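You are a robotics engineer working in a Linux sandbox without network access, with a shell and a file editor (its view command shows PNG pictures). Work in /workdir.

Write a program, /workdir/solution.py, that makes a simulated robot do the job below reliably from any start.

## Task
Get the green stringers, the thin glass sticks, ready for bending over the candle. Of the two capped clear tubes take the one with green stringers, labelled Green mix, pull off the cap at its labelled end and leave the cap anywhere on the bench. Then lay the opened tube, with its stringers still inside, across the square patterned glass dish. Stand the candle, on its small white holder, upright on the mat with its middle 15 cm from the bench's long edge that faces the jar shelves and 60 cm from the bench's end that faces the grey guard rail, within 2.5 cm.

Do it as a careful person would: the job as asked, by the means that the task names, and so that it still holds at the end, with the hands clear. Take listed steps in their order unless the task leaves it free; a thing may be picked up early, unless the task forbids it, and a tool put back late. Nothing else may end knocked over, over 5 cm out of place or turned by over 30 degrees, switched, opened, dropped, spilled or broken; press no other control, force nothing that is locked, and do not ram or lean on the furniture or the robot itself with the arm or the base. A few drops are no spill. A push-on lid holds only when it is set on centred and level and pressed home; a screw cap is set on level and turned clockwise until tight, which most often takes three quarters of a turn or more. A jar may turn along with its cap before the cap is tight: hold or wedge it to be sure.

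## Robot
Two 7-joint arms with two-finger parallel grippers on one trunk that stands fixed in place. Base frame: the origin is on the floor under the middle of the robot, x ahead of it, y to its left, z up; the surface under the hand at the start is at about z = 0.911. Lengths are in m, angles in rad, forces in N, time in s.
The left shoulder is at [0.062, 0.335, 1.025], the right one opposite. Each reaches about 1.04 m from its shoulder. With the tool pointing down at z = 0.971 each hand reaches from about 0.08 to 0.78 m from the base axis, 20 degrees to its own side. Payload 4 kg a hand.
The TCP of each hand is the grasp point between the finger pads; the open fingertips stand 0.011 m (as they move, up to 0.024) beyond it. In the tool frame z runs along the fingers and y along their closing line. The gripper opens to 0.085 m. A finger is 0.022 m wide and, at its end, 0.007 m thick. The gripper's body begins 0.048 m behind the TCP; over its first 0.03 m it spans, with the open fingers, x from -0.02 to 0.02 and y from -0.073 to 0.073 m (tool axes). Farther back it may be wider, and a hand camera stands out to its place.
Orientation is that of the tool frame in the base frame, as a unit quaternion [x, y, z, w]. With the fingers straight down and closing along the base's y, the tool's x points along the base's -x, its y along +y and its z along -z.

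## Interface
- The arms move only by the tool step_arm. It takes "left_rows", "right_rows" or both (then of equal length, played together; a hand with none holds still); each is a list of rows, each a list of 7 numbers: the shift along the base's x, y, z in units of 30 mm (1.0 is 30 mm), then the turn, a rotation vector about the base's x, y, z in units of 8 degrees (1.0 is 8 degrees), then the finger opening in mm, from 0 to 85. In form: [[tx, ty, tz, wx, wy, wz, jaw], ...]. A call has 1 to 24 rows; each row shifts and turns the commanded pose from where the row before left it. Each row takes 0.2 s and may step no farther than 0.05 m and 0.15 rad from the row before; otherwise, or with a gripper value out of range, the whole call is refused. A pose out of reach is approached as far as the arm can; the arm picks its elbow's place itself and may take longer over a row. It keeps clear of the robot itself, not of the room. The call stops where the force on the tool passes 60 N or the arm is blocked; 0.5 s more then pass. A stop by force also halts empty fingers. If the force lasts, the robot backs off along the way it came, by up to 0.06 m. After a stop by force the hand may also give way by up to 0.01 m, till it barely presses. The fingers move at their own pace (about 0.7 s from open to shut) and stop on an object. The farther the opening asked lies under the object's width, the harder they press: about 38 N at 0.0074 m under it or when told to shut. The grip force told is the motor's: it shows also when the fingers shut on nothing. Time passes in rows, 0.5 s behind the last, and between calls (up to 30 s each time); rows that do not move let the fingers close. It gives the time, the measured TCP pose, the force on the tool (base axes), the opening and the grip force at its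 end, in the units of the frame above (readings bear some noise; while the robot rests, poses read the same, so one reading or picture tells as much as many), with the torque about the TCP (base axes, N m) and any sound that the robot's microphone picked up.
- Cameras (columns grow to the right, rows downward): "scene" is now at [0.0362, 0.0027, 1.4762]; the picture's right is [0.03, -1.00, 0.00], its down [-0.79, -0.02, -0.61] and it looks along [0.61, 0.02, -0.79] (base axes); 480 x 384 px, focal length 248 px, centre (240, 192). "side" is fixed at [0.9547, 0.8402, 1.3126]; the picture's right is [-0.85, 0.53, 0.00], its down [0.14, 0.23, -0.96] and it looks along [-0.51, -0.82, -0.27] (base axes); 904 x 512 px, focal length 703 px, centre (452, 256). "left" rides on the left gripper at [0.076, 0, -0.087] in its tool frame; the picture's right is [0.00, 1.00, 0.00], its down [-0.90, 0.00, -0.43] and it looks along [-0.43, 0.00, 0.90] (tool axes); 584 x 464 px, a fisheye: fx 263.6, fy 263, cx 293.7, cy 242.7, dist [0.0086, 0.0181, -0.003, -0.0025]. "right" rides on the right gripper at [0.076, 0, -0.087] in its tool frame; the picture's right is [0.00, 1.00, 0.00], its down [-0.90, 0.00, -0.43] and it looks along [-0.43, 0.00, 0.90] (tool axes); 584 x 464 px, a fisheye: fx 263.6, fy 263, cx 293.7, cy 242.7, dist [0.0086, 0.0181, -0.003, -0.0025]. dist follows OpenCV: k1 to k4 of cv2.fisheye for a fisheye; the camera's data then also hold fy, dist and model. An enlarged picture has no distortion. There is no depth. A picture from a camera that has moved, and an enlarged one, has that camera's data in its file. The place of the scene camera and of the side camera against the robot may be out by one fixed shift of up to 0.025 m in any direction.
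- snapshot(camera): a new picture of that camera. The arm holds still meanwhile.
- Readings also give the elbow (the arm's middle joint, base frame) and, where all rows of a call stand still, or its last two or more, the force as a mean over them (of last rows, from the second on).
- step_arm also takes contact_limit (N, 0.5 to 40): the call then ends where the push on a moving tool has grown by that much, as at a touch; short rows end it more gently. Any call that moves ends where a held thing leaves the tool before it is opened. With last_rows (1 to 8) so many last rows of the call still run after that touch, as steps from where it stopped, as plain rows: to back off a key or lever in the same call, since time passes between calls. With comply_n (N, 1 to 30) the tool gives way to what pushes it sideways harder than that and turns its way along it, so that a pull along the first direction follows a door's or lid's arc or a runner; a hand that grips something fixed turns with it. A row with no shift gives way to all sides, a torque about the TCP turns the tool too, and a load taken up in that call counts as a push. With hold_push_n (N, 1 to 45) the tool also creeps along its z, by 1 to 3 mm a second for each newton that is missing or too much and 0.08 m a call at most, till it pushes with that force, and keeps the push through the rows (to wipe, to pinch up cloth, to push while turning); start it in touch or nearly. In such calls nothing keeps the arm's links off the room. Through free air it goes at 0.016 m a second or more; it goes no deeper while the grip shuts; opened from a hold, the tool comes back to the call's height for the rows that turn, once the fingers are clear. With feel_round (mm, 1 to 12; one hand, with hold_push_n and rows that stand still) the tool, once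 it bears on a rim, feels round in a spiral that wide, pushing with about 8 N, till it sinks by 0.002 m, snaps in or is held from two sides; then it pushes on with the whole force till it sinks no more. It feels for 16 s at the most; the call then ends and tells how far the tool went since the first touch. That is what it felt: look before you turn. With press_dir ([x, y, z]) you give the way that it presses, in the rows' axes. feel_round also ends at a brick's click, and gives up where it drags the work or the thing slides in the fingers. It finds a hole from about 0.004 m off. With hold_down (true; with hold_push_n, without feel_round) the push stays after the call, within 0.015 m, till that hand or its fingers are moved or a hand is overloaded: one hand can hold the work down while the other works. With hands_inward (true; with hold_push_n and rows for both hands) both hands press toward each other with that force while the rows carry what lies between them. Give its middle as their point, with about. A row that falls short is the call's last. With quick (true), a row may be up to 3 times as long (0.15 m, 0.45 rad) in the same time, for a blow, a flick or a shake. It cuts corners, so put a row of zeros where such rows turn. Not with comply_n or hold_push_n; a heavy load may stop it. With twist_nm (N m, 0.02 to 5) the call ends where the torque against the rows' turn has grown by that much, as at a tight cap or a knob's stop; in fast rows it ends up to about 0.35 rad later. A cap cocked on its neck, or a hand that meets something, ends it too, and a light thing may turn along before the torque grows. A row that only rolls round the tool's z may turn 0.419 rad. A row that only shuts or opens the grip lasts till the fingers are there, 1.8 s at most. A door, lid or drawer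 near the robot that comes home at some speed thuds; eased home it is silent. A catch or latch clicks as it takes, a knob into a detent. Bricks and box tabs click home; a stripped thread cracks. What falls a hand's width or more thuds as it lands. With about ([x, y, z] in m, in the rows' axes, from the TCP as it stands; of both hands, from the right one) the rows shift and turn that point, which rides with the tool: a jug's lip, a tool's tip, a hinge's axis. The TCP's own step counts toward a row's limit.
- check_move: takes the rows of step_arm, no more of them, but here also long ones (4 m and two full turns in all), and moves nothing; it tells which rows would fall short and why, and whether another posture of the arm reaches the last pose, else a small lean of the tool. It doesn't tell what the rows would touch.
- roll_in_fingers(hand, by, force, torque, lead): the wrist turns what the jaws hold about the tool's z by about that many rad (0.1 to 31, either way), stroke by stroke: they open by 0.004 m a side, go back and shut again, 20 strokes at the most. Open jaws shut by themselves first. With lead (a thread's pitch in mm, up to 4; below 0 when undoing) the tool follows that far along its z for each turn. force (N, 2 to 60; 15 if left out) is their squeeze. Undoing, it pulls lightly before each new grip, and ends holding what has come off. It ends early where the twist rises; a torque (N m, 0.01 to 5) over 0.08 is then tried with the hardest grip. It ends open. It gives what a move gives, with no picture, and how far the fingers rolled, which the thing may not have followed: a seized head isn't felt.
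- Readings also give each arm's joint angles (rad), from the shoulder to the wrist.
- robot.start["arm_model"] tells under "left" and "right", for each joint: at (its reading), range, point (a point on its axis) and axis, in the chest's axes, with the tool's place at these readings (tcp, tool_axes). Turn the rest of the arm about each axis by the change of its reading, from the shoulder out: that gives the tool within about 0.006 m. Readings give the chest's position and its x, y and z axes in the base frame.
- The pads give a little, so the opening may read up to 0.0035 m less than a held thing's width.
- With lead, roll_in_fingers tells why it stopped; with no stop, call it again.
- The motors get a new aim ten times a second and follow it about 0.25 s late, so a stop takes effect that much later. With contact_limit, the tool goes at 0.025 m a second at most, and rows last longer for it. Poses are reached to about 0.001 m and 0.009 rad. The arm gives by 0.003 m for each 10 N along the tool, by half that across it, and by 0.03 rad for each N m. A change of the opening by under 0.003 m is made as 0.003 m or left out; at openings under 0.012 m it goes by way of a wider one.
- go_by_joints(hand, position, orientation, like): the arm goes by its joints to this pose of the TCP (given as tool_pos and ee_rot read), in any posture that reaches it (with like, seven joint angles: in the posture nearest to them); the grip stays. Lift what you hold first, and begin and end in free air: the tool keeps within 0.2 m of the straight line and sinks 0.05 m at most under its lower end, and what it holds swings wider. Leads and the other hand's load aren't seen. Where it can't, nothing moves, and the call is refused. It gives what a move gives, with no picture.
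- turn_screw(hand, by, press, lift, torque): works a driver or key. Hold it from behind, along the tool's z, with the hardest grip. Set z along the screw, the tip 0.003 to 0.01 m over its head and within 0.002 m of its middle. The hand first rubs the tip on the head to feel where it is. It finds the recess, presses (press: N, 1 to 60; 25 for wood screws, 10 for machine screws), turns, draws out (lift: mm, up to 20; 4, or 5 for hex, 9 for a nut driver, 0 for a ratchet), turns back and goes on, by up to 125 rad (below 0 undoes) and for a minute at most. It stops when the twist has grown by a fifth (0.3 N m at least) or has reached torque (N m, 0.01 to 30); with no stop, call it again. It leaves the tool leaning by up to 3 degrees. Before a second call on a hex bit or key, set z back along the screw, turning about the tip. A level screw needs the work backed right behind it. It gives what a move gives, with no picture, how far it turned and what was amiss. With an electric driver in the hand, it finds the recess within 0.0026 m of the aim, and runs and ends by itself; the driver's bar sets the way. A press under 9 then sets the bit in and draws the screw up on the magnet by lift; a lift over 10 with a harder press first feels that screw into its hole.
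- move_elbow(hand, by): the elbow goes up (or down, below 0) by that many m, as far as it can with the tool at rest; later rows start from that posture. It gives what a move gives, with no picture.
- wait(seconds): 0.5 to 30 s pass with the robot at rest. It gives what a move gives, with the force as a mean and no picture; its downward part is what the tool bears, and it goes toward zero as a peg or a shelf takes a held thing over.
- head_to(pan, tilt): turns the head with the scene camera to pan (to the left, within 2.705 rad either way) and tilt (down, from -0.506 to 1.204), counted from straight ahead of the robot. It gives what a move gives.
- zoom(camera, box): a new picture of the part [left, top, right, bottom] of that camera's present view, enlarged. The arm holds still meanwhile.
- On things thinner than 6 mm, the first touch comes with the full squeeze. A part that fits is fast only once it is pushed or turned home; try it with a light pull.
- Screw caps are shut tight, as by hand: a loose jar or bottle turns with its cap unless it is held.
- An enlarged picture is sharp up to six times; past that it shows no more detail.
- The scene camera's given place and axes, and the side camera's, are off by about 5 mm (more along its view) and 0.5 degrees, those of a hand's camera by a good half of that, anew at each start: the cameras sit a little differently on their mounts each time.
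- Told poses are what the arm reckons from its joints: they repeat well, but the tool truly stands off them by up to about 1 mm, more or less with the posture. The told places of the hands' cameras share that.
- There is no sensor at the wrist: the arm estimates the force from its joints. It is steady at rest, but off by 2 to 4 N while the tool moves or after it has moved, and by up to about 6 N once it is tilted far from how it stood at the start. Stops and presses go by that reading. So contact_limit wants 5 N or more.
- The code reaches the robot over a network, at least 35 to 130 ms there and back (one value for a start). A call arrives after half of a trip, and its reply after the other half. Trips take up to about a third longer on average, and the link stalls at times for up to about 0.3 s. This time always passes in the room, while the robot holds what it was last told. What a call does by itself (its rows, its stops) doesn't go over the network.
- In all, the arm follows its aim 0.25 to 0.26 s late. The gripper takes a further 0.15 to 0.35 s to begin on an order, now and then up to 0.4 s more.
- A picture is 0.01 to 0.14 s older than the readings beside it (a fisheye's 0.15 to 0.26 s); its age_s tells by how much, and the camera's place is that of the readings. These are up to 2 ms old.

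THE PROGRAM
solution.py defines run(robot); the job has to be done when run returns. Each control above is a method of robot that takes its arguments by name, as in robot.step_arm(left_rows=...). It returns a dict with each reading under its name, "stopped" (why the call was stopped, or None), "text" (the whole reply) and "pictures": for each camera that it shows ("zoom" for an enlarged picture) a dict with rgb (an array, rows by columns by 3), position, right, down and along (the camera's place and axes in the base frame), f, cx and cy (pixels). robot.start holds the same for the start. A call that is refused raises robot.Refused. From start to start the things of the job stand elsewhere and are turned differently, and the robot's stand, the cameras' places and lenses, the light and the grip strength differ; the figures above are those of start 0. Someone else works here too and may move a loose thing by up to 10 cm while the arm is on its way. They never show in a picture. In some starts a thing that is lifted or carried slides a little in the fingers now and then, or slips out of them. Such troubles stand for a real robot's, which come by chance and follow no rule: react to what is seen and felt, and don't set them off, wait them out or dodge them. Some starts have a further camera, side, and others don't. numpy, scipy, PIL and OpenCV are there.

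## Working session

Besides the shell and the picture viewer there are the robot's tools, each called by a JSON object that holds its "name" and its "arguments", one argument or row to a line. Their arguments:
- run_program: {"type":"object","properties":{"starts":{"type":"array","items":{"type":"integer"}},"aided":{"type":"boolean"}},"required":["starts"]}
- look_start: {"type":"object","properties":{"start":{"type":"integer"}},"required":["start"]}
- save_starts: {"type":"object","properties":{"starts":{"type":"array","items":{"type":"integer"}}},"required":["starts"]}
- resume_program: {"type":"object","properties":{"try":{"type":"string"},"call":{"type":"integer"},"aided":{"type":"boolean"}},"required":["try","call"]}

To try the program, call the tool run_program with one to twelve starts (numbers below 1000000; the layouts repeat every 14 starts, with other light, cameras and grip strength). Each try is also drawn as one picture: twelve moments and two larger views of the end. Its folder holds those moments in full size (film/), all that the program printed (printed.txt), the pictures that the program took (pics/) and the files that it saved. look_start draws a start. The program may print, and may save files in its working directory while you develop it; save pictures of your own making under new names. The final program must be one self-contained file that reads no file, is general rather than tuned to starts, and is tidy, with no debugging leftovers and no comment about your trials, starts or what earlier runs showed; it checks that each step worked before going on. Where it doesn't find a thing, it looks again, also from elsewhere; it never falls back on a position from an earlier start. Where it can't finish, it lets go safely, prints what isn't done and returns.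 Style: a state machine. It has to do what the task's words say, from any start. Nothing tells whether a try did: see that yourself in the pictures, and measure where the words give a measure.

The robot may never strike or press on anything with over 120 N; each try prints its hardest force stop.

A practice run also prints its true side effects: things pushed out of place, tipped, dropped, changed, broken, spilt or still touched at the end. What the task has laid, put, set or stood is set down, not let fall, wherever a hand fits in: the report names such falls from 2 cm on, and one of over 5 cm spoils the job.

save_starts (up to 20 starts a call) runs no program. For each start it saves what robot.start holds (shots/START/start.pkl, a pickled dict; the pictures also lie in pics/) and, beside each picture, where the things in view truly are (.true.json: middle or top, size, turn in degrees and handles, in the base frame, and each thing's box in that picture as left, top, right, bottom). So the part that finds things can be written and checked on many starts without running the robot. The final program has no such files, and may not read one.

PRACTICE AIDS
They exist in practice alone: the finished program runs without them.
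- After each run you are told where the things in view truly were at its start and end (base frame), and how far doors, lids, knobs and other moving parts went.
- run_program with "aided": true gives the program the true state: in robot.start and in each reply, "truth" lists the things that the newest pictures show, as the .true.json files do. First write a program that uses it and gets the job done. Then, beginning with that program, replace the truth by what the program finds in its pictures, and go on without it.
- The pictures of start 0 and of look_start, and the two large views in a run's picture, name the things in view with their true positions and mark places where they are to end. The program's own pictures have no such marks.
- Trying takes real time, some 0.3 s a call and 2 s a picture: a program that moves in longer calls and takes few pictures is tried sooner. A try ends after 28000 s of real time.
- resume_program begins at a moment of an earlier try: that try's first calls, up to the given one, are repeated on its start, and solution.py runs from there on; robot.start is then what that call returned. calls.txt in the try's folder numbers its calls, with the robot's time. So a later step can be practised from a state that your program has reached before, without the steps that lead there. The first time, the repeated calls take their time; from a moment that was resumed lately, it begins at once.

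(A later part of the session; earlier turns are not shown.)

View /workdir/pics/m1.png

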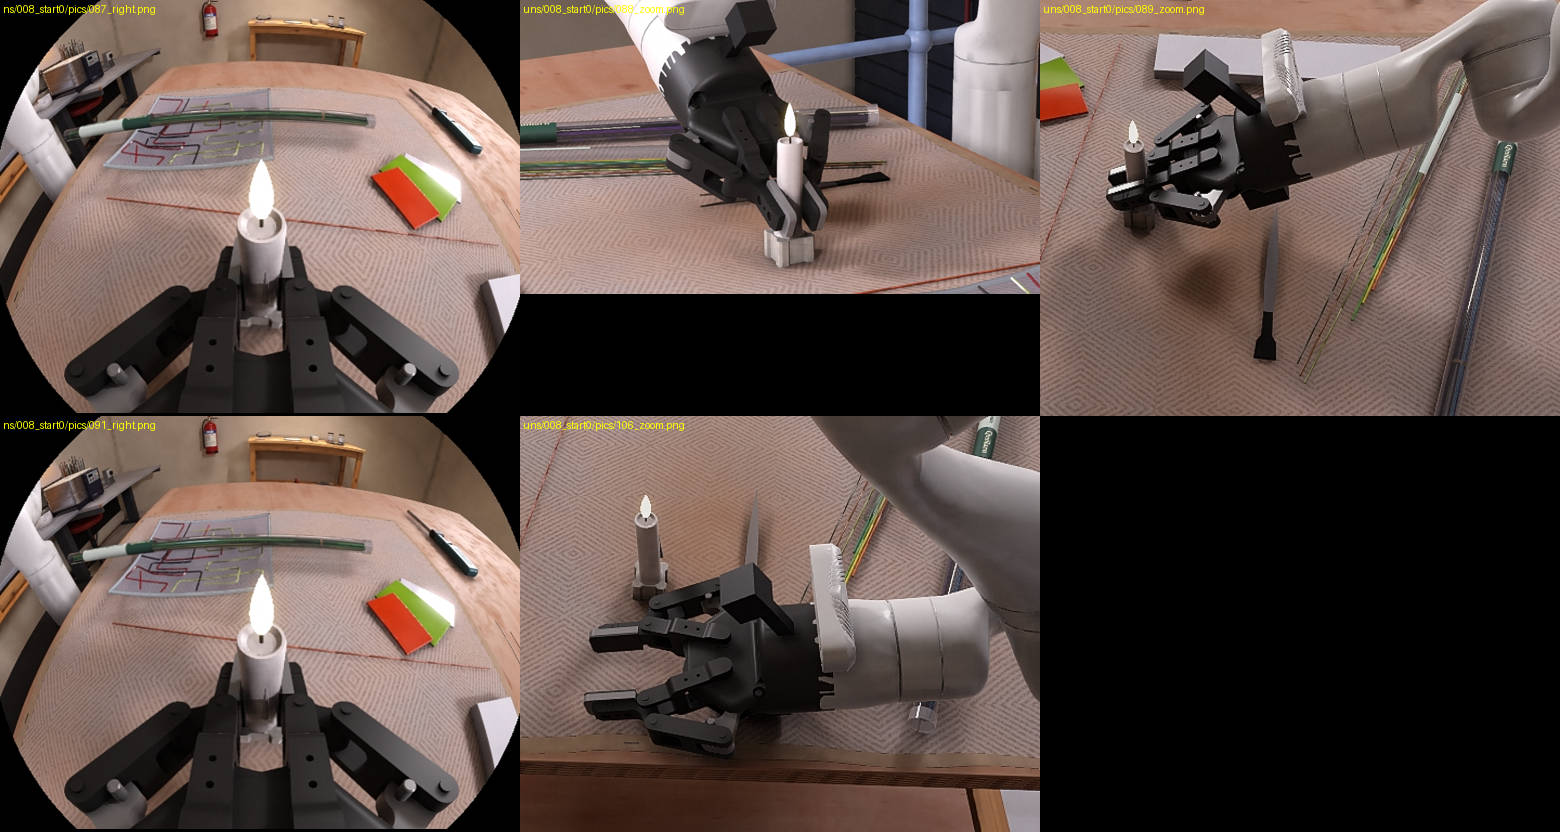

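```bash
cd /workdir; cat > dev/chk1.py <<'EOF'
import pickle, json, numpy as np, cv2
from scipy.spatial.transform import Rotation as Rot
from PIL import Image
tiles=[]
for i in range(14):
    s=pickle.load(open(f'shots/{i}/start.pkl','rb'))
    for h in ('left','right'):
        p=s['pictures'][h]; q=Rot.from_quat(s[h+'_ee_rot']); t=np.array(s[h+'_tool_pos'])
        if i<5: print(i,h,np.round(q.inv().apply(p['position']-t)*1000,1),np.round(q.inv().apply(p['along']),4),np.round(q.inv().apply(p['right']),4),p['f'],p['cx'],p['cy'],p['rgb'].shape)
        if i<8: tiles.append(cv2.resize(p['rgb'][255:345,140:450],None,fx=1.5,fy=1.5,interpolation=cv2.INTER_CUBIC))
    p=s['pictures']['scene']
    T=json.load(open(f'shots/{i}/pics/000_scene.true.json'))['things']
    out=[]
    for t in T:
        if t['name'] in('kiln post',) and 'box' in t:
            d=np.array(t['centre'])-p['position']; u=p['cx']+p['f']*(d@p['right'])/(d@p['along']); v=p['cy']+p['f']*(d@p['down'])/(d@p['along'])
            b=t['box']; out.append(np.round(np.array([(b[0]+b[2])/2-u,(b[1]+b[3])/2-v])*np.linalg.norm(d)/p['f']*1000))
    print(i,'scene err mm',out,p['position'])
M=np.vstack([np.hstack(tiles[k:k+4]) for k in range(0,16,4)])
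Image.fromarray(M).save('pics/m1.png')
EOF
python3 dev/chk1.py
```

```text
0 left [ 76.2   0.5 -87.7] [-4.313e-01 -4.000e-04  9.022e-01] [-5.e-04  1.e+00  2.e-04] 263.6 293.7 242.7 (464, 584, 3)
0 right [ 75.1   0.8 -86.6] [-4.315e-01 -3.000e-04  9.021e-01] [-1.5e-03  1.0e+00 -5.0e-04] 263.6 293.7 242.7 (464, 584, 3)
0 scene err mm [array([  6., -14.])] [0.0362 0.0027 1.4762]
1 left [ 77.   -0.8 -87.9] [-4.307e-01  3.000e-04  9.026e-01] [1.e-03 1.e+00 2.e-04] 263.6 293.7 242.7 (464, 584, 3)
1 right [ 78.    0.3 -86.6] [-4.305e-01  8.000e-04  9.026e-01] [ 5.e-04  1.e+00 -6.e-04] 263.6 293.7 242.7 (464, 584, 3)
1 scene err mm [array([ -6., -15.])] [0.0311 0.0028 1.4706]
2 left [ 77.    0.3 -87.7] [-4.294e-01  7.000e-04  9.032e-01] [ 1.5e-03  1.0e+00 -1.0e-04] 263.6 293.7 242.7 (464, 584, 3)
2 right [ 76.3   1.3 -86.5] [-0.4293  0.0013  0.9032] [ 1.5e-03  1.0e+00 -8.0e-04] 263.6 293.7 242.7 (464, 584, 3)
2 scene err mm [array([-0., -5.])] [ 0.0387 -0.005   1.4794]
3 left [ 76.7  -0.9 -87.9] [-0.4313  0.002   0.9023] [ 9.0e-04  1.0e+00 -1.8e-03] 263.6 293.7 242.7 (464, 584, 3)
3 right [ 77.7  -0.7 -87.2] [-0.4305 -0.      0.9026] [-0.  1.  0.] 263.6 293.7 242.7 (464, 584, 3)
3 scene err mm [array([  2., -12.])] [4.160e-02 6.000e-04 1.483e+00]
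4 left [ 76.1  -0.1 -87.5] [-4.319e-01 -1.000e-04  9.019e-01] [1.7e-03 1.0e+00 9.0e-04] 263.6 293.7 242.7 (464, 584, 3)
4 right [ 75.9  -1.  -86.7] [-4.306e-01 -4.000e-04  9.026e-01] [0.003 1.    0.002] 263.6 293.7 242.7 (464, 584, 3)
4 scene err mm [array([11., -9.])] [4.5800e-02 6.0000e-04 1.4891e+00]
5 scene err mm [array([10., -8.])] [0.0389 0.0055 1.4797]
6 scene err mm [array([ -4., -16.])] [0.0386 0.002  1.4793]
7 scene err mm [array([ -0., -18.])] [0.0241 0.0093 1.4644]
8 scene err mm [array([ 8., -2.])] [ 0.0324 -0.0121  1.4729]
9 scene err mm [array([  2., -19.])] [ 0.0267 -0.0098  1.4668]
10 scene err mm [array([ 7., -9.])] [ 4.1200e-02 -1.0000e-04  1.4825e+00]
11 scene err mm [array([ -7., -12.])] [0.0323 0.0073 1.4721]
12 scene err mm [array([-11., -10.])] [ 0.0443 -0.01    1.4875]
13 scene err mm [array([ -7., -13.])] [0.0195 0.0056 1.4602]
```

View /workdir/pics/m1.png

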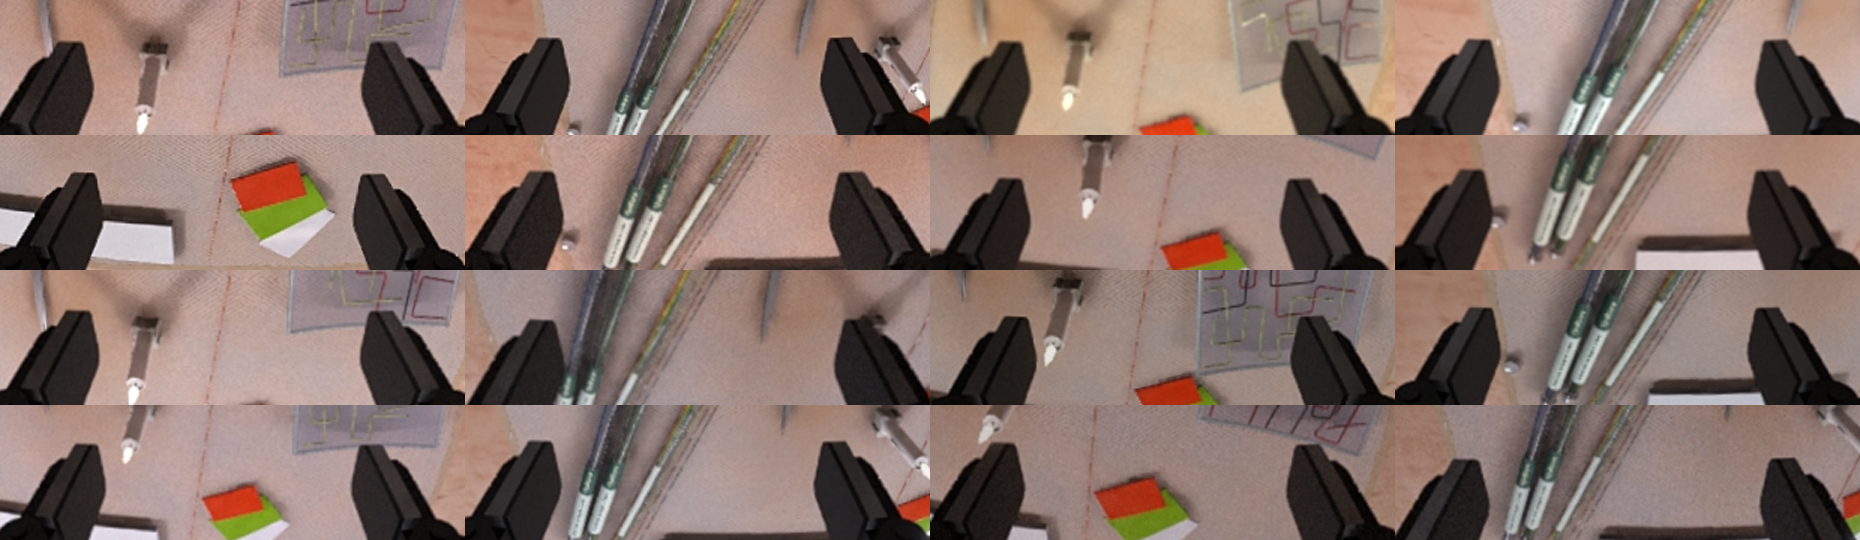

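```bash
cd /workdir; df -h . | tail -1; mkdir -p src; cat > src/30_motion.py <<'EOF'


# ---------------------------------------------------------------- motion

class Setback(Exception):
    """A step did not work; the job lets go, looks at the bench and goes on from what it sees."""


def rotation(pose):
    """A pose is (x, y, z, heading, lean): the camera's side faces the heading, the fingers lean toward it."""
    return Rotation.from_euler("ZYX", [pose[3], -pose[4], np.pi])


def pose_at(point, in_tool, heading, lean):
    """The pose that brings a point of the tool frame to a point of the base frame."""
    pose = np.array([0.0, 0.0, 0.0, heading, lean])
    pose[:3] = point - rotation(pose).apply(in_tool)
    return pose


def shifted(pose, shift):
    return np.concatenate([pose[:3] + shift, pose[3:]])


def rows_between(poses, turns, jaw):
    return [[*((b[:3] - a[:3]) / 0.03), *((v * u.inv()).as_rotvec(degrees=True) / 8), jaw]
            for a, b, u, v in zip(poses, poses[1:], turns, turns[1:])]


class Hand:
    """One arm with its gripper; it keeps track of the commanded pose."""

    def __init__(self, robot, side):
        self.robot, self.side, self.jaw = robot, side, 85.0
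        self.sign = 1 if side == "left" else -1
        self.shoulder = SHOULDER * [1, self.sign, 1]
        self.correction = (Rotation.identity(), np.zeros(3))
        self.read(robot.start)
        roll = robot.start[side + "_joint angles"][6]
        self.aim = np.array([0, 0, 0, self.azimuth(self.position) - self.sign * roll, 0])
        self.aim_at_tool()

    def read(self, reply):
        self.position = np.array(reply[self.side + "_tool_pos"])
        self.turn = Rotation.from_quat(reply[self.side + "_ee_rot"])
        self.width = reply[self.side + "_grip_width"]
        self.force = np.array(reply[self.side + "_wrist_force"])

    def aim_at_tool(self):
        x, y, z = self.turn.as_matrix().T
        heading = self.aim[3] + wrap(np.arctan2(y[0], -y[1]) - self.aim[3])
        self.aim = np.array([*self.position, heading, np.arctan2(x[2], -z[2])])
        self.aim_turn = self.turn

    def azimuth(self, point):
        return np.arctan2(point[..., 1] - self.shoulder[1], point[..., 0] - self.shoulder[0])

    def unwound(self, heading, point):
        """The same heading, counted so that it lies within the wrist's range of roll at that point."""
        return self.azimuth(point) + wrap(heading - self.azimuth(point))

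    def stretch(self, point, heading, lean):
        """Distance from the shoulder to the wrist with the tool at that point."""
        wrist = point - WRIST * (np.sin(lean) * flat(heading) - np.cos(lean) * UP)
        return np.linalg.norm(wrist - self.shoulder, axis=-1)

    def to_tool(self, point):
        return self.turn.inv().apply(point - self.position)

    def to_base(self, point):
        return self.position + self.turn.apply(point)

    def steps(self, waypoints, pace):
        """Poses one row apart, from the commanded pose through the waypoints."""
        corners = np.array([self.aim, *waypoints])
        legs = np.diff(corners, axis=0)
        length = np.maximum(np.linalg.norm(legs[:, :3], axis=1), np.linalg.norm(legs[:, 3:], axis=1) * 0.3)
        along = np.concatenate([[0], np.cumsum(length + 1e-9)])
        marks = np.linspace(0, along[-1], int(along[-1] / pace) + 2)
        poses = np.column_stack([np.interp(marks, along, column) for column in corners.T])
        return poses, [self.aim_turn] + [rotation(pose) for pose in poses[1:]]

    def play(self, waypoints, pace, **options):
        """Sends the rows; returns why they were stopped, or None."""
        poses, turns = self.steps(waypoints, pace)
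        rows = np.array(rows_between(poses, turns, self.jaw)).tolist()
        for first in range(0, len(rows), 24):
            reply = self.robot.step_arm(**{self.side + "_rows": rows[first:first + 24]}, **options)
            self.read(reply)
            last = min(first + 24, len(rows))
            self.aim, self.aim_turn = poses[last], turns[last]
            if reply["stopped"]:
                self.aim_at_tool()
                return reply["stopped"]
        return None

    def move(self, *waypoints, pace=FAST):
        """Goes through free air and makes sure that the last pose is reached."""
        for route in (waypoints, waypoints[-1:]):
            stopped = self.play(route, pace)
            if stopped:
                raise Setback(f"the {self.side} arm was stopped: {stopped}")
            if (np.linalg.norm(self.position - self.aim[:3]) < 0.004
                    and (self.turn * self.aim_turn.inv()).magnitude() < 0.04):
                return
            self.aim_at_tool()
        raise Setback(f"the {self.side} arm fell short of its pose")

    def feel(self, pose):
        """Creeps toward a pose and tells whether something was touched on the way."""
        return self.play([pose], CREEP, contact_limit=TOUCH) is not None

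    def grip(self, jaw):
        self.jaw = float(jaw)
        self.read(self.robot.step_arm(**{self.side + "_rows": [[0, 0, 0, 0, 0, 0, self.jaw]]}))
        return self.width

    def look(self, box=None):
        """A picture of the hand's camera, enlarged if a box is given."""
        if box is None:
            picture = self.robot.snapshot(camera=self.side)["pictures"][self.side]
        else:
            picture = self.robot.zoom(camera=self.side, box=box)["pictures"]["zoom"]
        return View(picture, self)
EOF
cat > dev/collect.py <<'EOF'
import numpy as np, cv2, pickle
from scipy.spatial.transform import Rotation
rad=np.radians
UP=np.array([0,0,1.]); SHOULDER=np.array([0.062,0.335,1.025]); WRIST=0.31; FAST=0.038; SLOW=0.018; CREEP=0.004; TOUCH=6
def wrap(a): return (a+np.pi)%(2*np.pi)-np.pi
def flat(a): return np.stack([np.cos(a),np.sin(a),np.zeros_like(a)],-1)
LOG=[]
def View(picture,hand): return picture
EOF
cat > dev/collect2.py <<'EOF'
def run(robot):
    L,R=Hand(robot,'left'),Hand(robot,'right')
    known={}
    def shot(tag,h,box=None):
        x=robot.snapshot(camera=h.side) if box is None else robot.zoom(camera=h.side,box=box)
        p=dict(x['pictures'][h.side if box is None else 'zoom']); p['rgb']=cv2.imencode('.png',p['rgb'])[1]
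        T=[t for t in x.get('truth') or [] if 'section' not in t['name']]
        LOG.append(dict(tag=tag,side=h.side,pic=p,pos=h.position,quat=h.turn.as_quat(),width=h.width,truth=T,keys=list(x)))
        return note(T)
    def note(T):
        tubes=[t for t in T if t['name']=='stringer tube' and t['centre'][0]<0.64]
        for t in T:
            if t['name'] in('kiln post','fused glass dish'):
                if t['name'] in known and np.linalg.norm(np.subtract(known[t['name']]['centre'],t['centre']))>0.003: print('MOVED',t['name'],known[t['name']]['centre'],known[t['name']]['yaw'],t['centre'],t['yaw'],t['tilt'])
                known[t['name']]=t
        print('  tubes',[(t['centre'],t['yaw'],t['tilt']) for t in tubes], [t['centre'] for t in T if t['name']=='tube cap'])
        if tubes:
            t=max(tubes,key=lambda t:t['centre'][1])
            if 'tube' not in known or len(tubes)>1 or t['centre'][1]>known['tube']['centre'][1]-0.02: known['tube']=t
    def tube(near):
        t=known['tube']; a=rad(t['yaw']-90); a=near+wrap(2*(a-near))/2
        return np.array(t['centre']),a
    def st(h,tag): print(tag,h.side,h.position,'w',h.width,'F',h.force)
    note(robot.start['truth'])
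    try:
        for k,(x,l) in enumerate([(0.30,0),(0.48,15)]):
            L.move([x,0.22,1.17,0,rad(l)]); R.move([x,-0.33,1.17,0,rad(l)])
            shot('survey',L); shot('survey',R)
            if k==0: shot('fingers',L,[170,250,420,350]); shot('fingers',R,[170,250,420,350])
        R.move([0.42,-0.55,1.15,rad(80),rad(20)])
        c,a=tube(0); ln=rad(20); n=flat(a+np.pi/2); G=np.array([0,0,0.018])
        L.move(pose_at(c+n*0.08+[0,0,0.2],G,a,ln),pose_at(c+n*0.08+[0,0,0.12],G,a,ln)); shot('tube_side',L)
        c,a=tube(0); n=flat(a+np.pi/2)
        L.move(pose_at(c+[0,0,0.10],G,a,ln)); shot('tube_top',L)
        c,a=tube(0); n=flat(a+np.pi/2); L.jaw=23
        L.move(pose_at(c+[0,0,0.03],G,a,ln)); shot('tube_low',L)
        c2,a=tube(0)
        if np.linalg.norm(c2-c)>0.003: print('late move'); c=c2; n=flat(a+np.pi/2); L.move(pose_at(c+[0,0,0.03],G,a,ln))
        print('touch',L.feel(pose_at(c+[0,0,0.010],G,a,ln))); st(L,'shallow')
        a-=rad(2); c=c+n*0.009
        print(L.play([pose_at(c+[0,0,0.010],G,a,ln)],0.003)); st(L,'nudged')
        print('touch',L.feel(pose_at(c+[0,0,0.0005],G,a,ln))); L.grip(0); st(L,'gripped'); shot('tube_held',L)
        L.move(pose_at(c+[0,0,0.035],G,a,ln),pace=0.01); shot('tube_held',L)
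        L.move(pose_at(np.array([known['kiln post']['centre'][0]-0.11,-0.2,0.956]),G,rad(-90),ln),pace=SLOW); shot('tube_held',L); st(L,'presented')
        c,a=tube(rad(-90)); d=flat(a); end=c+d*0.2235; h=a+np.pi; ln2=rad(60); C=np.array([0.0034,0,0.0225]); cap=end-d*0.005
        R.jaw=40; n=flat(a+np.pi/2)
        R.move(pose_at(cap+d*0.03+n*0.06+[0,0,0.08],C,h,rad(45))); shot('cap_side',R)
        R.move(pose_at(cap+d*0.025+[0,0,0.01],C,h,ln2)); shot('cap_near',R); shot('tube_held',L)
        c,a=tube(rad(-90)); cap=c+d*0.2185
        R.move(pose_at(cap,C,h,ln2),pace=0.008); shot('cap_at',R); R.grip(0); st(R,'cap')
        for i in range(8):
            s=R.play([shifted(R.aim,d*0.005)],0.0026); print('pull',s,R.force,R.width)
        shot('cap_off',R); shot('tube_held',L)
        R.move(shifted(R.aim,d*0.03),pace=SLOW)
        spot=np.array([cap[0]+0.03,cap[1]-0.1,0.916])
        R.move(pose_at(spot+[0,0,0.04],C,rad(10),rad(-30)),pace=SLOW); print('touch',R.feel(pose_at(spot-[0,0,0.004],C,rad(10),rad(-30)))); st(R,'cap down'); R.grip(32)
        R.move(shifted(R.aim,[0,0,0.1]),[0.42,-0.45,1.15,rad(80),rad(30)]); shot('watch',R)
        D=known['fused glass dish']; dc=np.array(D['centre']); dc[2]=0.96; x=L.aim[0]
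        a=wrap(4*rad(D['yaw']))/4
        L.move(pose_at(np.array([x-0.01,0.36,0.96]),G,rad(-90),ln),pace=SLOW); shot('dish_way',L)
        L.move(pose_at(np.array([x+0.03,0.42,0.96]),G,a,ln),pose_at(dc,G,a,ln),pace=SLOW); shot('dish_over',L)
        D=known['fused glass dish']; dc=np.array(D['centre']); dc[2]=0.96; a=a+wrap(4*(rad(D['yaw'])-a))/4
        L.move(pose_at(dc,G,a,ln),pace=SLOW); dc[2]=0.928
        print('touch',L.feel(pose_at(dc,G,a,ln))); st(L,'laid'); L.grip(28); L.move(shifted(L.aim,[0,0,0.08])); L.grip(85); shot('laid',L)
        L.move([0.35,0.35,1.17,0,0])
        K=np.array([0,0,0.012]); h=rad(85); d=flat(h); ln=rad(65); R.jaw=50
        def cd(): return np.array([*known['kiln post']['centre'][:2],0.950])
        R.move(pose_at(cd()-d*0.12+[0,0,0.1],K,h,ln)); shot('candle_far',R)
        R.move(pose_at(cd()-d*0.06+[0,0,0.01],K,h,ln)); shot('candle_near',R)
        R.move(pose_at(cd(),K,h,ln),pace=0.01); R.grip(0); st(R,'candle'); shot('candle_held',R)
        R.move(shifted(R.aim,[0,0,0.015]),pace=0.005); R.move(shifted(R.aim,[-0.094,-0.03,0]),pace=0.01); shot('candle_held',R)
        print('touch',R.feel(shifted(R.aim,[0,0,-0.022]))); R.grip(50); R.move(shifted(R.aim,-d*0.07+[0,0,0.01]),pace=SLOW); shot('candle_near',R)
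        R.move(shifted(R.aim,-d*0.1+[0,0,0.15]))
    except Setback as e:
        print('SETBACK',e); st(L,''); st(R,''); shot('lost',L); shot('lost',R); print(robot.wait(seconds=1)['text'][:200])
        for h in (L,R): h.play([shifted(h.aim,[0,0,0.12])],FAST); shot('lost',h)
    finally:
        L.jaw=R.jaw=85
        try:
            for k,(x,l) in enumerate([(0.30,0),(0.48,15)]):
                L.move([x,0.22,1.17,0,rad(l)]); R.move([x,-0.33,1.17,0,rad(l)])
                shot('survey_end',L); shot('survey_end',R)
        except Setback as e: print(e)
        x=robot.check_move(right_rows=[[0,0,0,0,0,0,85],[10,0,0,0,0,0,85]]); print({k:v for k,v in x.items() if k not in('truth',)})
        x=robot.check_move(right_rows=[[-1,0,0,0,0,0,85]]); print({k:v for k,v in x.items() if k not in('truth',)})
        pickle.dump(LOG,open('log.pkl','wb'))
EOF
cat dev/collect.py src/30_motion.py dev/collect2.py > solution.py; python3 -c "import solution"
```

```text
/dev/vda        252G  1.5G   80G   2% /
```

{"name": "run_program", "arguments": {
  "starts": [1,2],
  "aided": true
}}

```text
start 1: the program ran to its end; ended at 34 s after 32 calls; force stops 0; side effects: none; picture: runs/009_start1/film.png
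truly, at the start (base frame, m): stringer tube middle [0.508, -0.226, 0.921], turned 69.0 degrees; fused glass dish middle [0.477, 0.306, 0.923], turned -79.0 degrees; kiln post middle [0.524, 0.05, 0.92], turned 87.0 degrees; mesh mat top [0.55, 0.01, 0.911], turned 90.0 degrees; stringer tube middle [0.518, -0.258, 0.921], turned 70.0 degrees; stringer bundle middle [0.506, -0.225, 0.92], turned 69.0 degrees; stringer bundle middle [0.516, -0.257, 0.92], turned 70.0 degrees; stringer section middle [0.38, 0.149, 0.912], turned to 0.0 degrees (shut 0.0, open 135.0); stringer section middle [0.375, -0.095, 0.912], turned to -0.0 degrees (shut 0.0, open 135.0); stringer section middle [0.382, -0.092, 0.912], turned to 0.0 degrees (shut 0.0, open 135.0); candle middle [0.524, 0.052, 0.968], turned 90.0 degrees; tweezers middle [0.457, -0.064, 0.912], turned -6.0 degrees; tweezers arm middle [0.469, -0.065, 0.916], turned to -0.0 degrees (shut 0.0, open 4.0); tube cap middle [0.671, -0.372, 0.916], turned 90.0 degrees; stringer section middle [0.702, -0.263, 0.914], turned to 0.0 degrees (shut 0.0, open 135.0); stringer section middle [0.71, -0.248, 0.912], turned to 0.0 degrees (shut 0.0, open 135.0)
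truly, at the end (base frame, m): stringer tube middle [0.508, -0.226, 0.921], turned 69.0 degrees; fused glass dish middle [0.477, 0.306, 0.923], turned -79.0 degrees; kiln post middle [0.524, 0.05, 0.92], turned 87.0 degrees; mesh mat top [0.55, 0.01, 0.911], turned 90.0 degrees; stringer tube middle [0.518, -0.258, 0.921], turned 70.0 degrees; stringer bundle middle [0.516, -0.257, 0.92], turned 70.0 degrees; candle middle [0.524, 0.052, 0.968], turned 90.0 degrees; stringer bundle middle [0.506, -0.225, 0.92], turned 69.0 degrees; stringer section middle [0.574, -0.204, 0.915], turned to -0.0 degrees (shut 0.0, open 135.0); stringer section middle [0.561, -0.195, 0.914], turned to -0.0 degrees (shut 0.0, open 135.0); stringer section middle [0.526, -0.178, 0.914], turned to 0.0 degrees (shut 0.0, open 135.0); stringer section middle [0.504, -0.17, 0.914], turned to -0.0 degrees (shut 0.0, open 135.0); stringer section middle [0.596, -0.212, 0.914], turned to -0.0 degrees (shut 0.0, open 135.0); stringer section middle [0.606, 0.114, 0.912], turned to -0.0 degrees (shut 0.0, open 135.0); thick glass stringer middle [0.61, -0.221, 0.915], turned 154.0 degrees; glass stringer middle [0.554, -0.182, 0.912], turned -26.0 degrees
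truly, parts that move: stringer section turns from 0 (shut) to 135 (open) degrees: 0 at the start, 0 to 0 on the way, 0 at the end; stringer section turns from 0 (shut) to 135 (open) degrees: -0 at the start, -0 to -0 on the way, -0 at the end; stringer section turns from 0 (shut) to 135 (open) degrees: 0 at the start, 0 to 0 on the way, 0 at the end; tweezers arm turns from 0 (shut) to 4 (open) degrees: -0 at the start, -0 to -0 on the way, -0 at the end; stringer section turns from 0 (shut) to 135 (open) degrees: 0 at the start, 0 to 0 on the way, 0 at the end; stringer section turns from 0 (shut) to 135 (open) degrees: 0 at the start, 0 to 0 on the way, 0 at the end; stringer section turns from 0 (shut) to 135 (open) degrees: 0 at the start, 0 to 0 on the way, 0 at the end; stringer section turns from 0 (shut) to 135 (open) degrees: -0 at the start, -0 to -0 on the way, -0 at the end
  tubes [([0.508, -0.226, 0.921], 69.0, 90), ([0.518, -0.258, 0.921], 70.0, 90)] [[0.671, -0.372, 0.916]]
  tubes [([0.508, -0.226, 0.921], 69.0, 90), ([0.518, -0.258, 0.921], 70.0, 90)] []
  tubes [([0.508, -0.226, 0.921], 69.0, 90), ([0.518, -0.258, 0.921], 70.0, 90)] []
  tubes [([0.508, -0.226, 0.921], 69.0, 90), ([0.518, -0.258, 0.921], 70.0, 90)] []
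  tubes [([0.508, -0.226, 0.921], 69.0, 90), ([0.518, -0.258, 0.921], 70.0, 90)] []
  tubes [([0.508, -0.226, 0.921], 69.0, 90), ([0.518, -0.258, 0.921], 70.0, 90)] []
  tubes [([0.508, -0.226, 0.921], 69.0, 90), ([0.518, -0.258, 0.921], 70.0, 90)] []
SETBACK the right arm fell short of its pose
 left [0.4804 0.2206 1.1689] w 0.0852 F [-3.   1.7  0. ]
 right [ 0.4321 -0.5031  1.1537] w 0.0852 F [ 1.8 -0.2 -0.9]
  tubes [([0.508, -0.226, 0.921], 69.0, 90), ([0.518, -0.258, 0.921], 70.0, 90)] [[0.671, -0.372, 0.916]]
  tubes [([0.508, -0.226, 0.921], 69.0, 90), ([0.518, -0.258, 0.921], 70.0, 90)] [[0.671, -0.372, 0.916]]
clock: 22.1
left_tool_pos: [0.4796, 0.2206, 1.1692]
left_ee_rot: [0.992, 0.001, 0.129, 0.0]
left_wrist_force: [-1.1, 1.9, -0.8]
left_mean force: [-1.14, 1.84, -0.78]
left_moment: [-0.19, -0.28, -0.02]
  tubes [([0.508, -0.226, 0.921], 69.0, 90), ([0.518, -0.258, 0.921], 70.0, 90)] [[0.671, -0.372, 0.916]]
  tubes [([0.508, -0.226, 0.921], 69.0, 90), ([0.518, -0.258, 0.921], 70.0, 90)] [[0.671, -0.372, 0.916]]
  tubes [([0.508, -0.226, 0.921], 69.0, 90), ([0.518, -0.258, 0.921], 70.0, 90)] []
  tubes [([0.508, -0.226, 0.921], 69.0, 90), ([0.518, -0.258, 0.921], 70.0, 90)] []
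  tubes [([0.508, -0.226, 0.921], 69.0, 90), ([0.518, -0.258, 0.921], 70.0, 90)] []
  tubes [([0.508, -0.226, 0.921], 69.0, 90), ([0.518, -0.258, 0.921], 70.0, 90)] []
{'stopped': None, 'text': 'right hand would fall short: row 2 (row 2: joint 1 at its end (1 is at the shoulder); short by 0.058 m and 0.0 rad; no clear posture reaches the last pose from here; it does with the tool turned by [0.349, -0.367, 0.087] rad about the base axes)', 'right hand would fall short': 'row 2 (row 2: joint 1 at its end (1 is at the shoulder); short by 0.058 m and 0.0 rad; no clear posture reaches the last pose from here; it does with the tool turned by [0.349, -0.367, 0.087] rad about the base axes)', 'pictures': {}}
{'stopped': None, 'text': 'every row is in reach', 'every row is in reach': '', 'pictures': {}}

start 2: the program ran to its end; ended at 124 s after 91 calls; force stops 0; side effects: none; picture: runs/009_start2/film.png
truly, at the start (base frame, m): stringer tube middle [0.458, -0.276, 0.921], turned 69.0 degrees; fused glass dish middle [0.424, 0.181, 0.923], turned -167.0 degrees; kiln post middle [0.474, 0.0, 0.92], turned 87.0 degrees; mesh mat top [0.5, -0.04, 0.911], turned 90.0 degrees; candle middle [0.474, 0.002, 0.968], turned 90.0 degrees; stringer tube middle [0.468, -0.308, 0.921], turned 70.0 degrees; stringer bundle middle [0.456, -0.275, 0.92], turned 69.0 degrees; stringer section middle [0.415, -0.207, 0.914], turned to -0.0 degrees (shut 0.0, open 135.0); stringer section middle [0.401, -0.197, 0.914], turned to 0.0 degrees (shut 0.0, open 135.0); stringer section middle [0.419, -0.203, 0.914], turned to -0.0 degrees (shut 0.0, open 135.0); stringer section middle [0.384, -0.187, 0.914], turned to -0.0 degrees (shut 0.0, open 135.0); stringer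 section middle [0.436, -0.214, 0.914], turned to 0.0 degrees (shut 0.0, open 135.0); stringer bundle middle [0.466, -0.308, 0.92], turned 70.0 degrees; stringer section middle [0.45, -0.224, 0.914], turned to -0.0 degrees (shut 0.0, open 135.0); stringer section middle [0.441, -0.211, 0.914], turned to 0.0 degrees (shut 0.0, open 135.0); stringer section middle [0.454, -0.22, 0.914], turned to -0.0 degrees (shut 0.0, open 135.0)
truly, at the end (base frame, m): stringer tube middle [0.422, 0.182, 0.934], turned 103.0 degrees; fused glass dish middle [0.424, 0.181, 0.923], turned -167.0 degrees; kiln post middle [0.378, -0.029, 0.92], turned 86.0 degrees; mesh mat top [0.5, -0.04, 0.911], turned 90.0 degrees; stringer bundle middle [0.421, 0.182, 0.933], turned 103.0 degrees; stringer bundle middle [0.466, -0.308, 0.92], turned 70.0 degrees; stringer tube middle [0.468, -0.308, 0.921], turned 70.0 degrees; stringer section middle [0.524, -0.254, 0.915], turned to -0.0 degrees (shut 0.0, open 135.0); stringer section middle [0.511, -0.245, 0.914], turned to -0.0 degrees (shut 0.0, open 135.0); stringer section middle [0.489, -0.237, 0.915], turned to -0.0 degrees (shut 0.0, open 135.0); stringer section middle [0.546, -0.262, 0.914], turned to -0.0 degrees (shut 0.0, open 135.0); thick glass stringer middle [0.56, -0.271, 0.915], turned 154.0 degrees; stringer section middle [0.476, -0.228, 0.914], turned to 0.0 degrees (shut 0.0, open 135.0); stringer section middle [0.54, -0.249, 0.912], turned to -0.0 degrees (shut 0.0, open 135.0); glass stringer middle [0.504, -0.232, 0.912], turned -26.0 degrees; stringer section middle [0.454, -0.22, 0.914], turned to -0.0 degrees (shut 0.0, open 135.0)
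truly, parts that move: stringer section turns from 0 (shut) to 135 (open) degrees: -0 at the start, -0 to -0 on the way, -0 at the end; stringer section turns from 0 (shut) to 135 (open) degrees: 0 at the start, 0 to 0 on the way, 0 at the end; stringer section turns from 0 (shut) to 135 (open) degrees: -0 at the start, -0 to -0 on the way, -0 at the end; stringer section turns from 0 (shut) to 135 (open) degrees: -0 at the start, -0 to -0 on the way, -0 at the end; stringer section turns from 0 (shut) to 135 (open) degrees: 0 at the start, 0 to 0 on the way, 0 at the end; stringer section turns from 0 (shut) to 135 (open) degrees: -0 at the start, -0 to -0 on the way, -0 at the end; stringer section turns from 0 (shut) to 135 (open) degrees: 0 at the start, 0 to 0 on the way, 0 at the end; stringer section turns from 0 (shut) to 135 (open) degrees: -0 at the start, -0 to -0 on the way, -0 at the end
4]]
  tubes [([0.362, -0.2, 0.955], 0.0, 90)] [[0.363, -0.42, 0.954]]
  tubes [([0.362, -0.2, 0.954], 0.0, 90)] [[0.363, -0.42, 0.954]]
cap right [ 0.3622 -0.4397  0.9624] w 0.0197 F [ 0.3 -2.4  1.1]
pull None [0.1 2.8 2.2] 0.0197
pull None [-0.3  9.   2.8] 0.0197
pull None [-1.  -1.8  1.4] 0.0197
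pull None [-1.  -1.   0.4] 0.0197
pull None [-0.7 -1.   0.2] 0.0197
pull None [-0.5 -1.5  0.2] 0.0197
pull None [ 0.3 -1.8  0.4] 0.0197
pull None [ 0.2 -2.1  0.3] 0.0197
  tubes [([0.362, -0.2, 0.955], 0.0, 90)] [[0.361, -0.46, 0.953]]
  tubes [([0.362, -0.2, 0.955], 0.0, 90)] [[0.361, -0.46, 0.953]]
touch True
cap down right [ 0.4017 -0.5168  0.9378] w 0.0197 F [ 0.4 -0.9  0.4]
  tubes [([0.362, -0.2, 0.955], 0.0, 90)] []
  tubes [([0.352, 0.362, 0.958], 0.0, 88), ([0.468, -0.308, 0.921], 70.0, 90)] [[0.394, -0.518, 0.915], [0.621, -0.422, 0.916]]
  tubes [([0.422, 0.182, 0.957], 103.0, 86)] [[0.394, -0.518, 0.915]]
touch True
laid left [0.4157 0.1807 0.955 ] w 0.016 F [-2.9  0.   2.3]
  tubes [([0.422, 0.182, 0.934], 103.0, 90)] [[0.394, -0.518, 0.915]]
  tubes [([0.422, 0.182, 0.934], 103.0, 90)] []
  tubes [([0.422, 0.182, 0.934], 103.0, 90)] []
candle right [ 0.472  -0.0133  0.9563] w 0.0173 F [-1.4 -1.9  0.4]
  tubes [([0.422, 0.182, 0.934], 103.0, 90)] []
MOVED kiln post [0.472, 0.0, 0.92] 86.0 [0.378, -0.029, 0.936] 86.0 0
  tubes [([0.422, 0.182, 0.934], 103.0, 90)] []
touch True
MOVED kiln post [0.378, -0.029, 0.936] 86.0 [0.378, -0.029, 0.92] 86.0 0
  tubes [([0.422, 0.182, 0.934], 103.0, 90)] []
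  tubes [([0.422, 0.182, 0.934], 103.0, 90), ([0.468, -0.308, 0.921], 70.0, 90)] []
  tubes [([0.422, 0.182, 0.934], 103.0, 90), ([0.468, -0.308, 0.921], 70.0, 90)] []
  tubes [([0.422, 0.182, 0.934], 103.0, 90), ([0.468, -0.308, 0.921], 70.0, 90)] []
  tubes [([0.422, 0.182, 0.934], 103.0, 90), ([0.468, -0.308, 0.921], 70.0, 90)] []
{'stopped': None, 'text': 'right hand would fall short: row 2 (row 2: joint 4 at its end (1 is at the shoulder); short by 0.054 m and 0.0 rad; no clear posture reaches the last pose from here; it does with the tool turned by [0.367, -0.367, 0.087] rad about the base axes)', 'right hand would fall short': 'row 2 (row 2: joint 4 at its end (1 is at the shoulder); short by 0.054 m and 0.0 rad; no clear posture reaches the last pose from here; it does with the tool turned by [0.367, -0.367, 0.087] rad about the base axes)', 'pictures': {}}
{'stopped': None, 'text': 'every row is in reach', 'every row is in reach': '', 'pictures': {}}
```

```bash
cd /workdir; cat > dev/lib.py <<'EOF'
import pickle, numpy as np, cv2
from PIL import Image, ImageDraw
def load(run):
    L=pickle.load(open(f'/workdir/runs/{run}/log.pkl','rb'))
    for e in L: e['pic']['rgb']=cv2.imdecode(e['pic']['rgb'],1)
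    return L
def sheet(ims,cols,out='/workdir/pics/m1.png',names=None,w=None):
    if w: ims=[cv2.resize(i,(w,int(i.shape[0]*w/i.shape[1])),interpolation=cv2.INTER_AREA) for i in ims]
    W=max(i.shape[1] for i in ims);H=max(i.shape[0] for i in ims)
    M=Image.new('RGB',(W*cols,H*((len(ims)+cols-1)//cols))); d=ImageDraw.Draw(M)
    for k,i in enumerate(ims):
        M.paste(Image.fromarray(np.clip(i,0,255).astype(np.uint8)),(k%cols*W,k//cols*H))
        if names: d.text((k%cols*W+3,k//cols*H+3),str(names[k]),fill=(255,255,0))
    M.save(out)
EOF
python3 - <<'EOF'
import sys; sys.path.insert(0,'/workdir/dev')
from lib import *
from scipy.spatial.transform import Rotation as Rot
for i in range(14):
    s=pickle.load(open(f'/workdir/shots/{i}/start.pkl','rb')); print(i,np.round(s['left_joint angles'],1),np.round(s['right_joint angles'],1))
L=load('009_start2'); print(L[0]['keys'])
for e in L[:24:2]:
    q=Rot.from_quat(e['quat']); p=e['pic']; print(e['tag'],e['side'],np.round(q.inv().apply(p['position']-e['pos'])*1000,1),np.round(q.inv().apply(p['along']),3),p['rgb'].shape)
sel=[e for e in L if e['tag'] in('survey','tube_side','tube_top','tube_low','cap_side','cap_near','watch','dish_way','dish_over','laid','candle_far','candle_near')][:16]
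sheet([e['pic']['rgb'] for e in sel],4,names=[e['tag'] for e in sel],w=440)
EOF
```

```text
0 [ 0.3  0.1 -0.4  1.4  0.   1.7  2.5] [ 1.  -0.1  0.5  1.4  0.   1.8  2.6]
1 [ 0.5  0.1 -0.1  1.3  0.   1.8  2.6] [-0.8  0.3 -1.5  1.4  0.3  1.7  2.5]
2 [ 0.5  0.4 -0.2  1.   0.1  1.8  2.5] [ 2.1 -0.5  1.2  1.5  0.5  1.8  2.4]
3 [ 0.6  0.1 -0.1  1.3  0.   1.7  2.5] [-0.7  0.3 -1.3  1.4  0.3  1.7  2.5]
4 [ 0.4  0.1 -0.2  1.4  0.   1.7  2.5] [ 0.4  0.1 -0.2  1.4  0.   1.7  2.5]
5 [ 0.2  0.1 -0.4  1.4  0.   1.7  2.5] [-0.8  0.3 -1.5  1.4  0.3  1.7  2.5]
6 [ 0.6  0.1  0.   1.3 -0.   1.8  2.6] [ 0.4  0.  -0.1  1.4  0.   1.7  2.6]
7 [-0.7  0.4 -1.5  1.4  0.4  1.7  2.4] [ 0.6  0.1 -0.   1.3  0.   1.7  2.5]
8 [ 0.6  0.2 -0.   1.2  0.   1.8  2.5] [ 2.1 -0.5  1.2  1.5  0.5  1.8  2.4]
9 [ 0.5  0.4 -0.2  0.9  0.1  1.8  2.5] [-0.6  0.2 -1.1  1.4  0.2  1.7  2.7]
10 [ 0.3  0.1 -0.4  1.4  0.   1.7  2.5] [-0.1  0.2 -0.6  1.3  0.1  1.7  2.6]
11 [ 0.2  0.1 -0.4  1.4  0.   1.7  2.5] [-0.4  0.2 -0.9  1.3  0.2  1.7  2.6]
12 [ 0.7  0.2  0.   1.2 -0.   1.7  2.4] [ 0.5  0.  -0.   1.2  0.   1.9  2.6]
13 [ 0.5  0.1 -0.1  1.4  0.   1.7  2.5] [-0.7  0.3 -1.3  1.4  0.2  1.7  2.6]
['stopped', 'text', 'taken', 'truth', 'pictures']
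survey left [ 76.2  -0.7 -87.8] [-0.431 -0.002  0.902] (464, 584, 3)
fingers left [ 76.2  -0.7 -87.7] [-0.431 -0.002  0.902] (584, 584, 3)
survey left [ 75.    0.1 -88. ] [-0.43  -0.001  0.903] (464, 584, 3)
tube_side left [ 76.   -0.3 -87.7] [-0.431 -0.     0.902] (464, 584, 3)
tube_low left [ 76.1  -0.2 -87.6] [-0.431  0.     0.902] (464, 584, 3)
tube_held left [ 76.4   0.3 -87.3] [-0.431 -0.001  0.902] (464, 584, 3)
cap_side right [ 77.2  -0.5 -86.2] [-0.429 -0.001  0.903] (464, 584, 3)
tube_held left [ 76.7   0.4 -87.6] [-0.43   0.003  0.903] (464, 584, 3)
cap_off right [ 77.1  -0.  -85.7] [-0.43  -0.002  0.903] (464, 584, 3)
watch right [ 76.9  -0.3 -86.3] [-0.43  -0.001  0.903] (464, 584, 3)
dish_over left [ 76.   -0.7 -87.6] [-0.432  0.     0.902] (464, 584, 3)
candle_far right [ 76.5  -0.3 -85.8] [-0.429 -0.001  0.903] (464, 584, 3)
```

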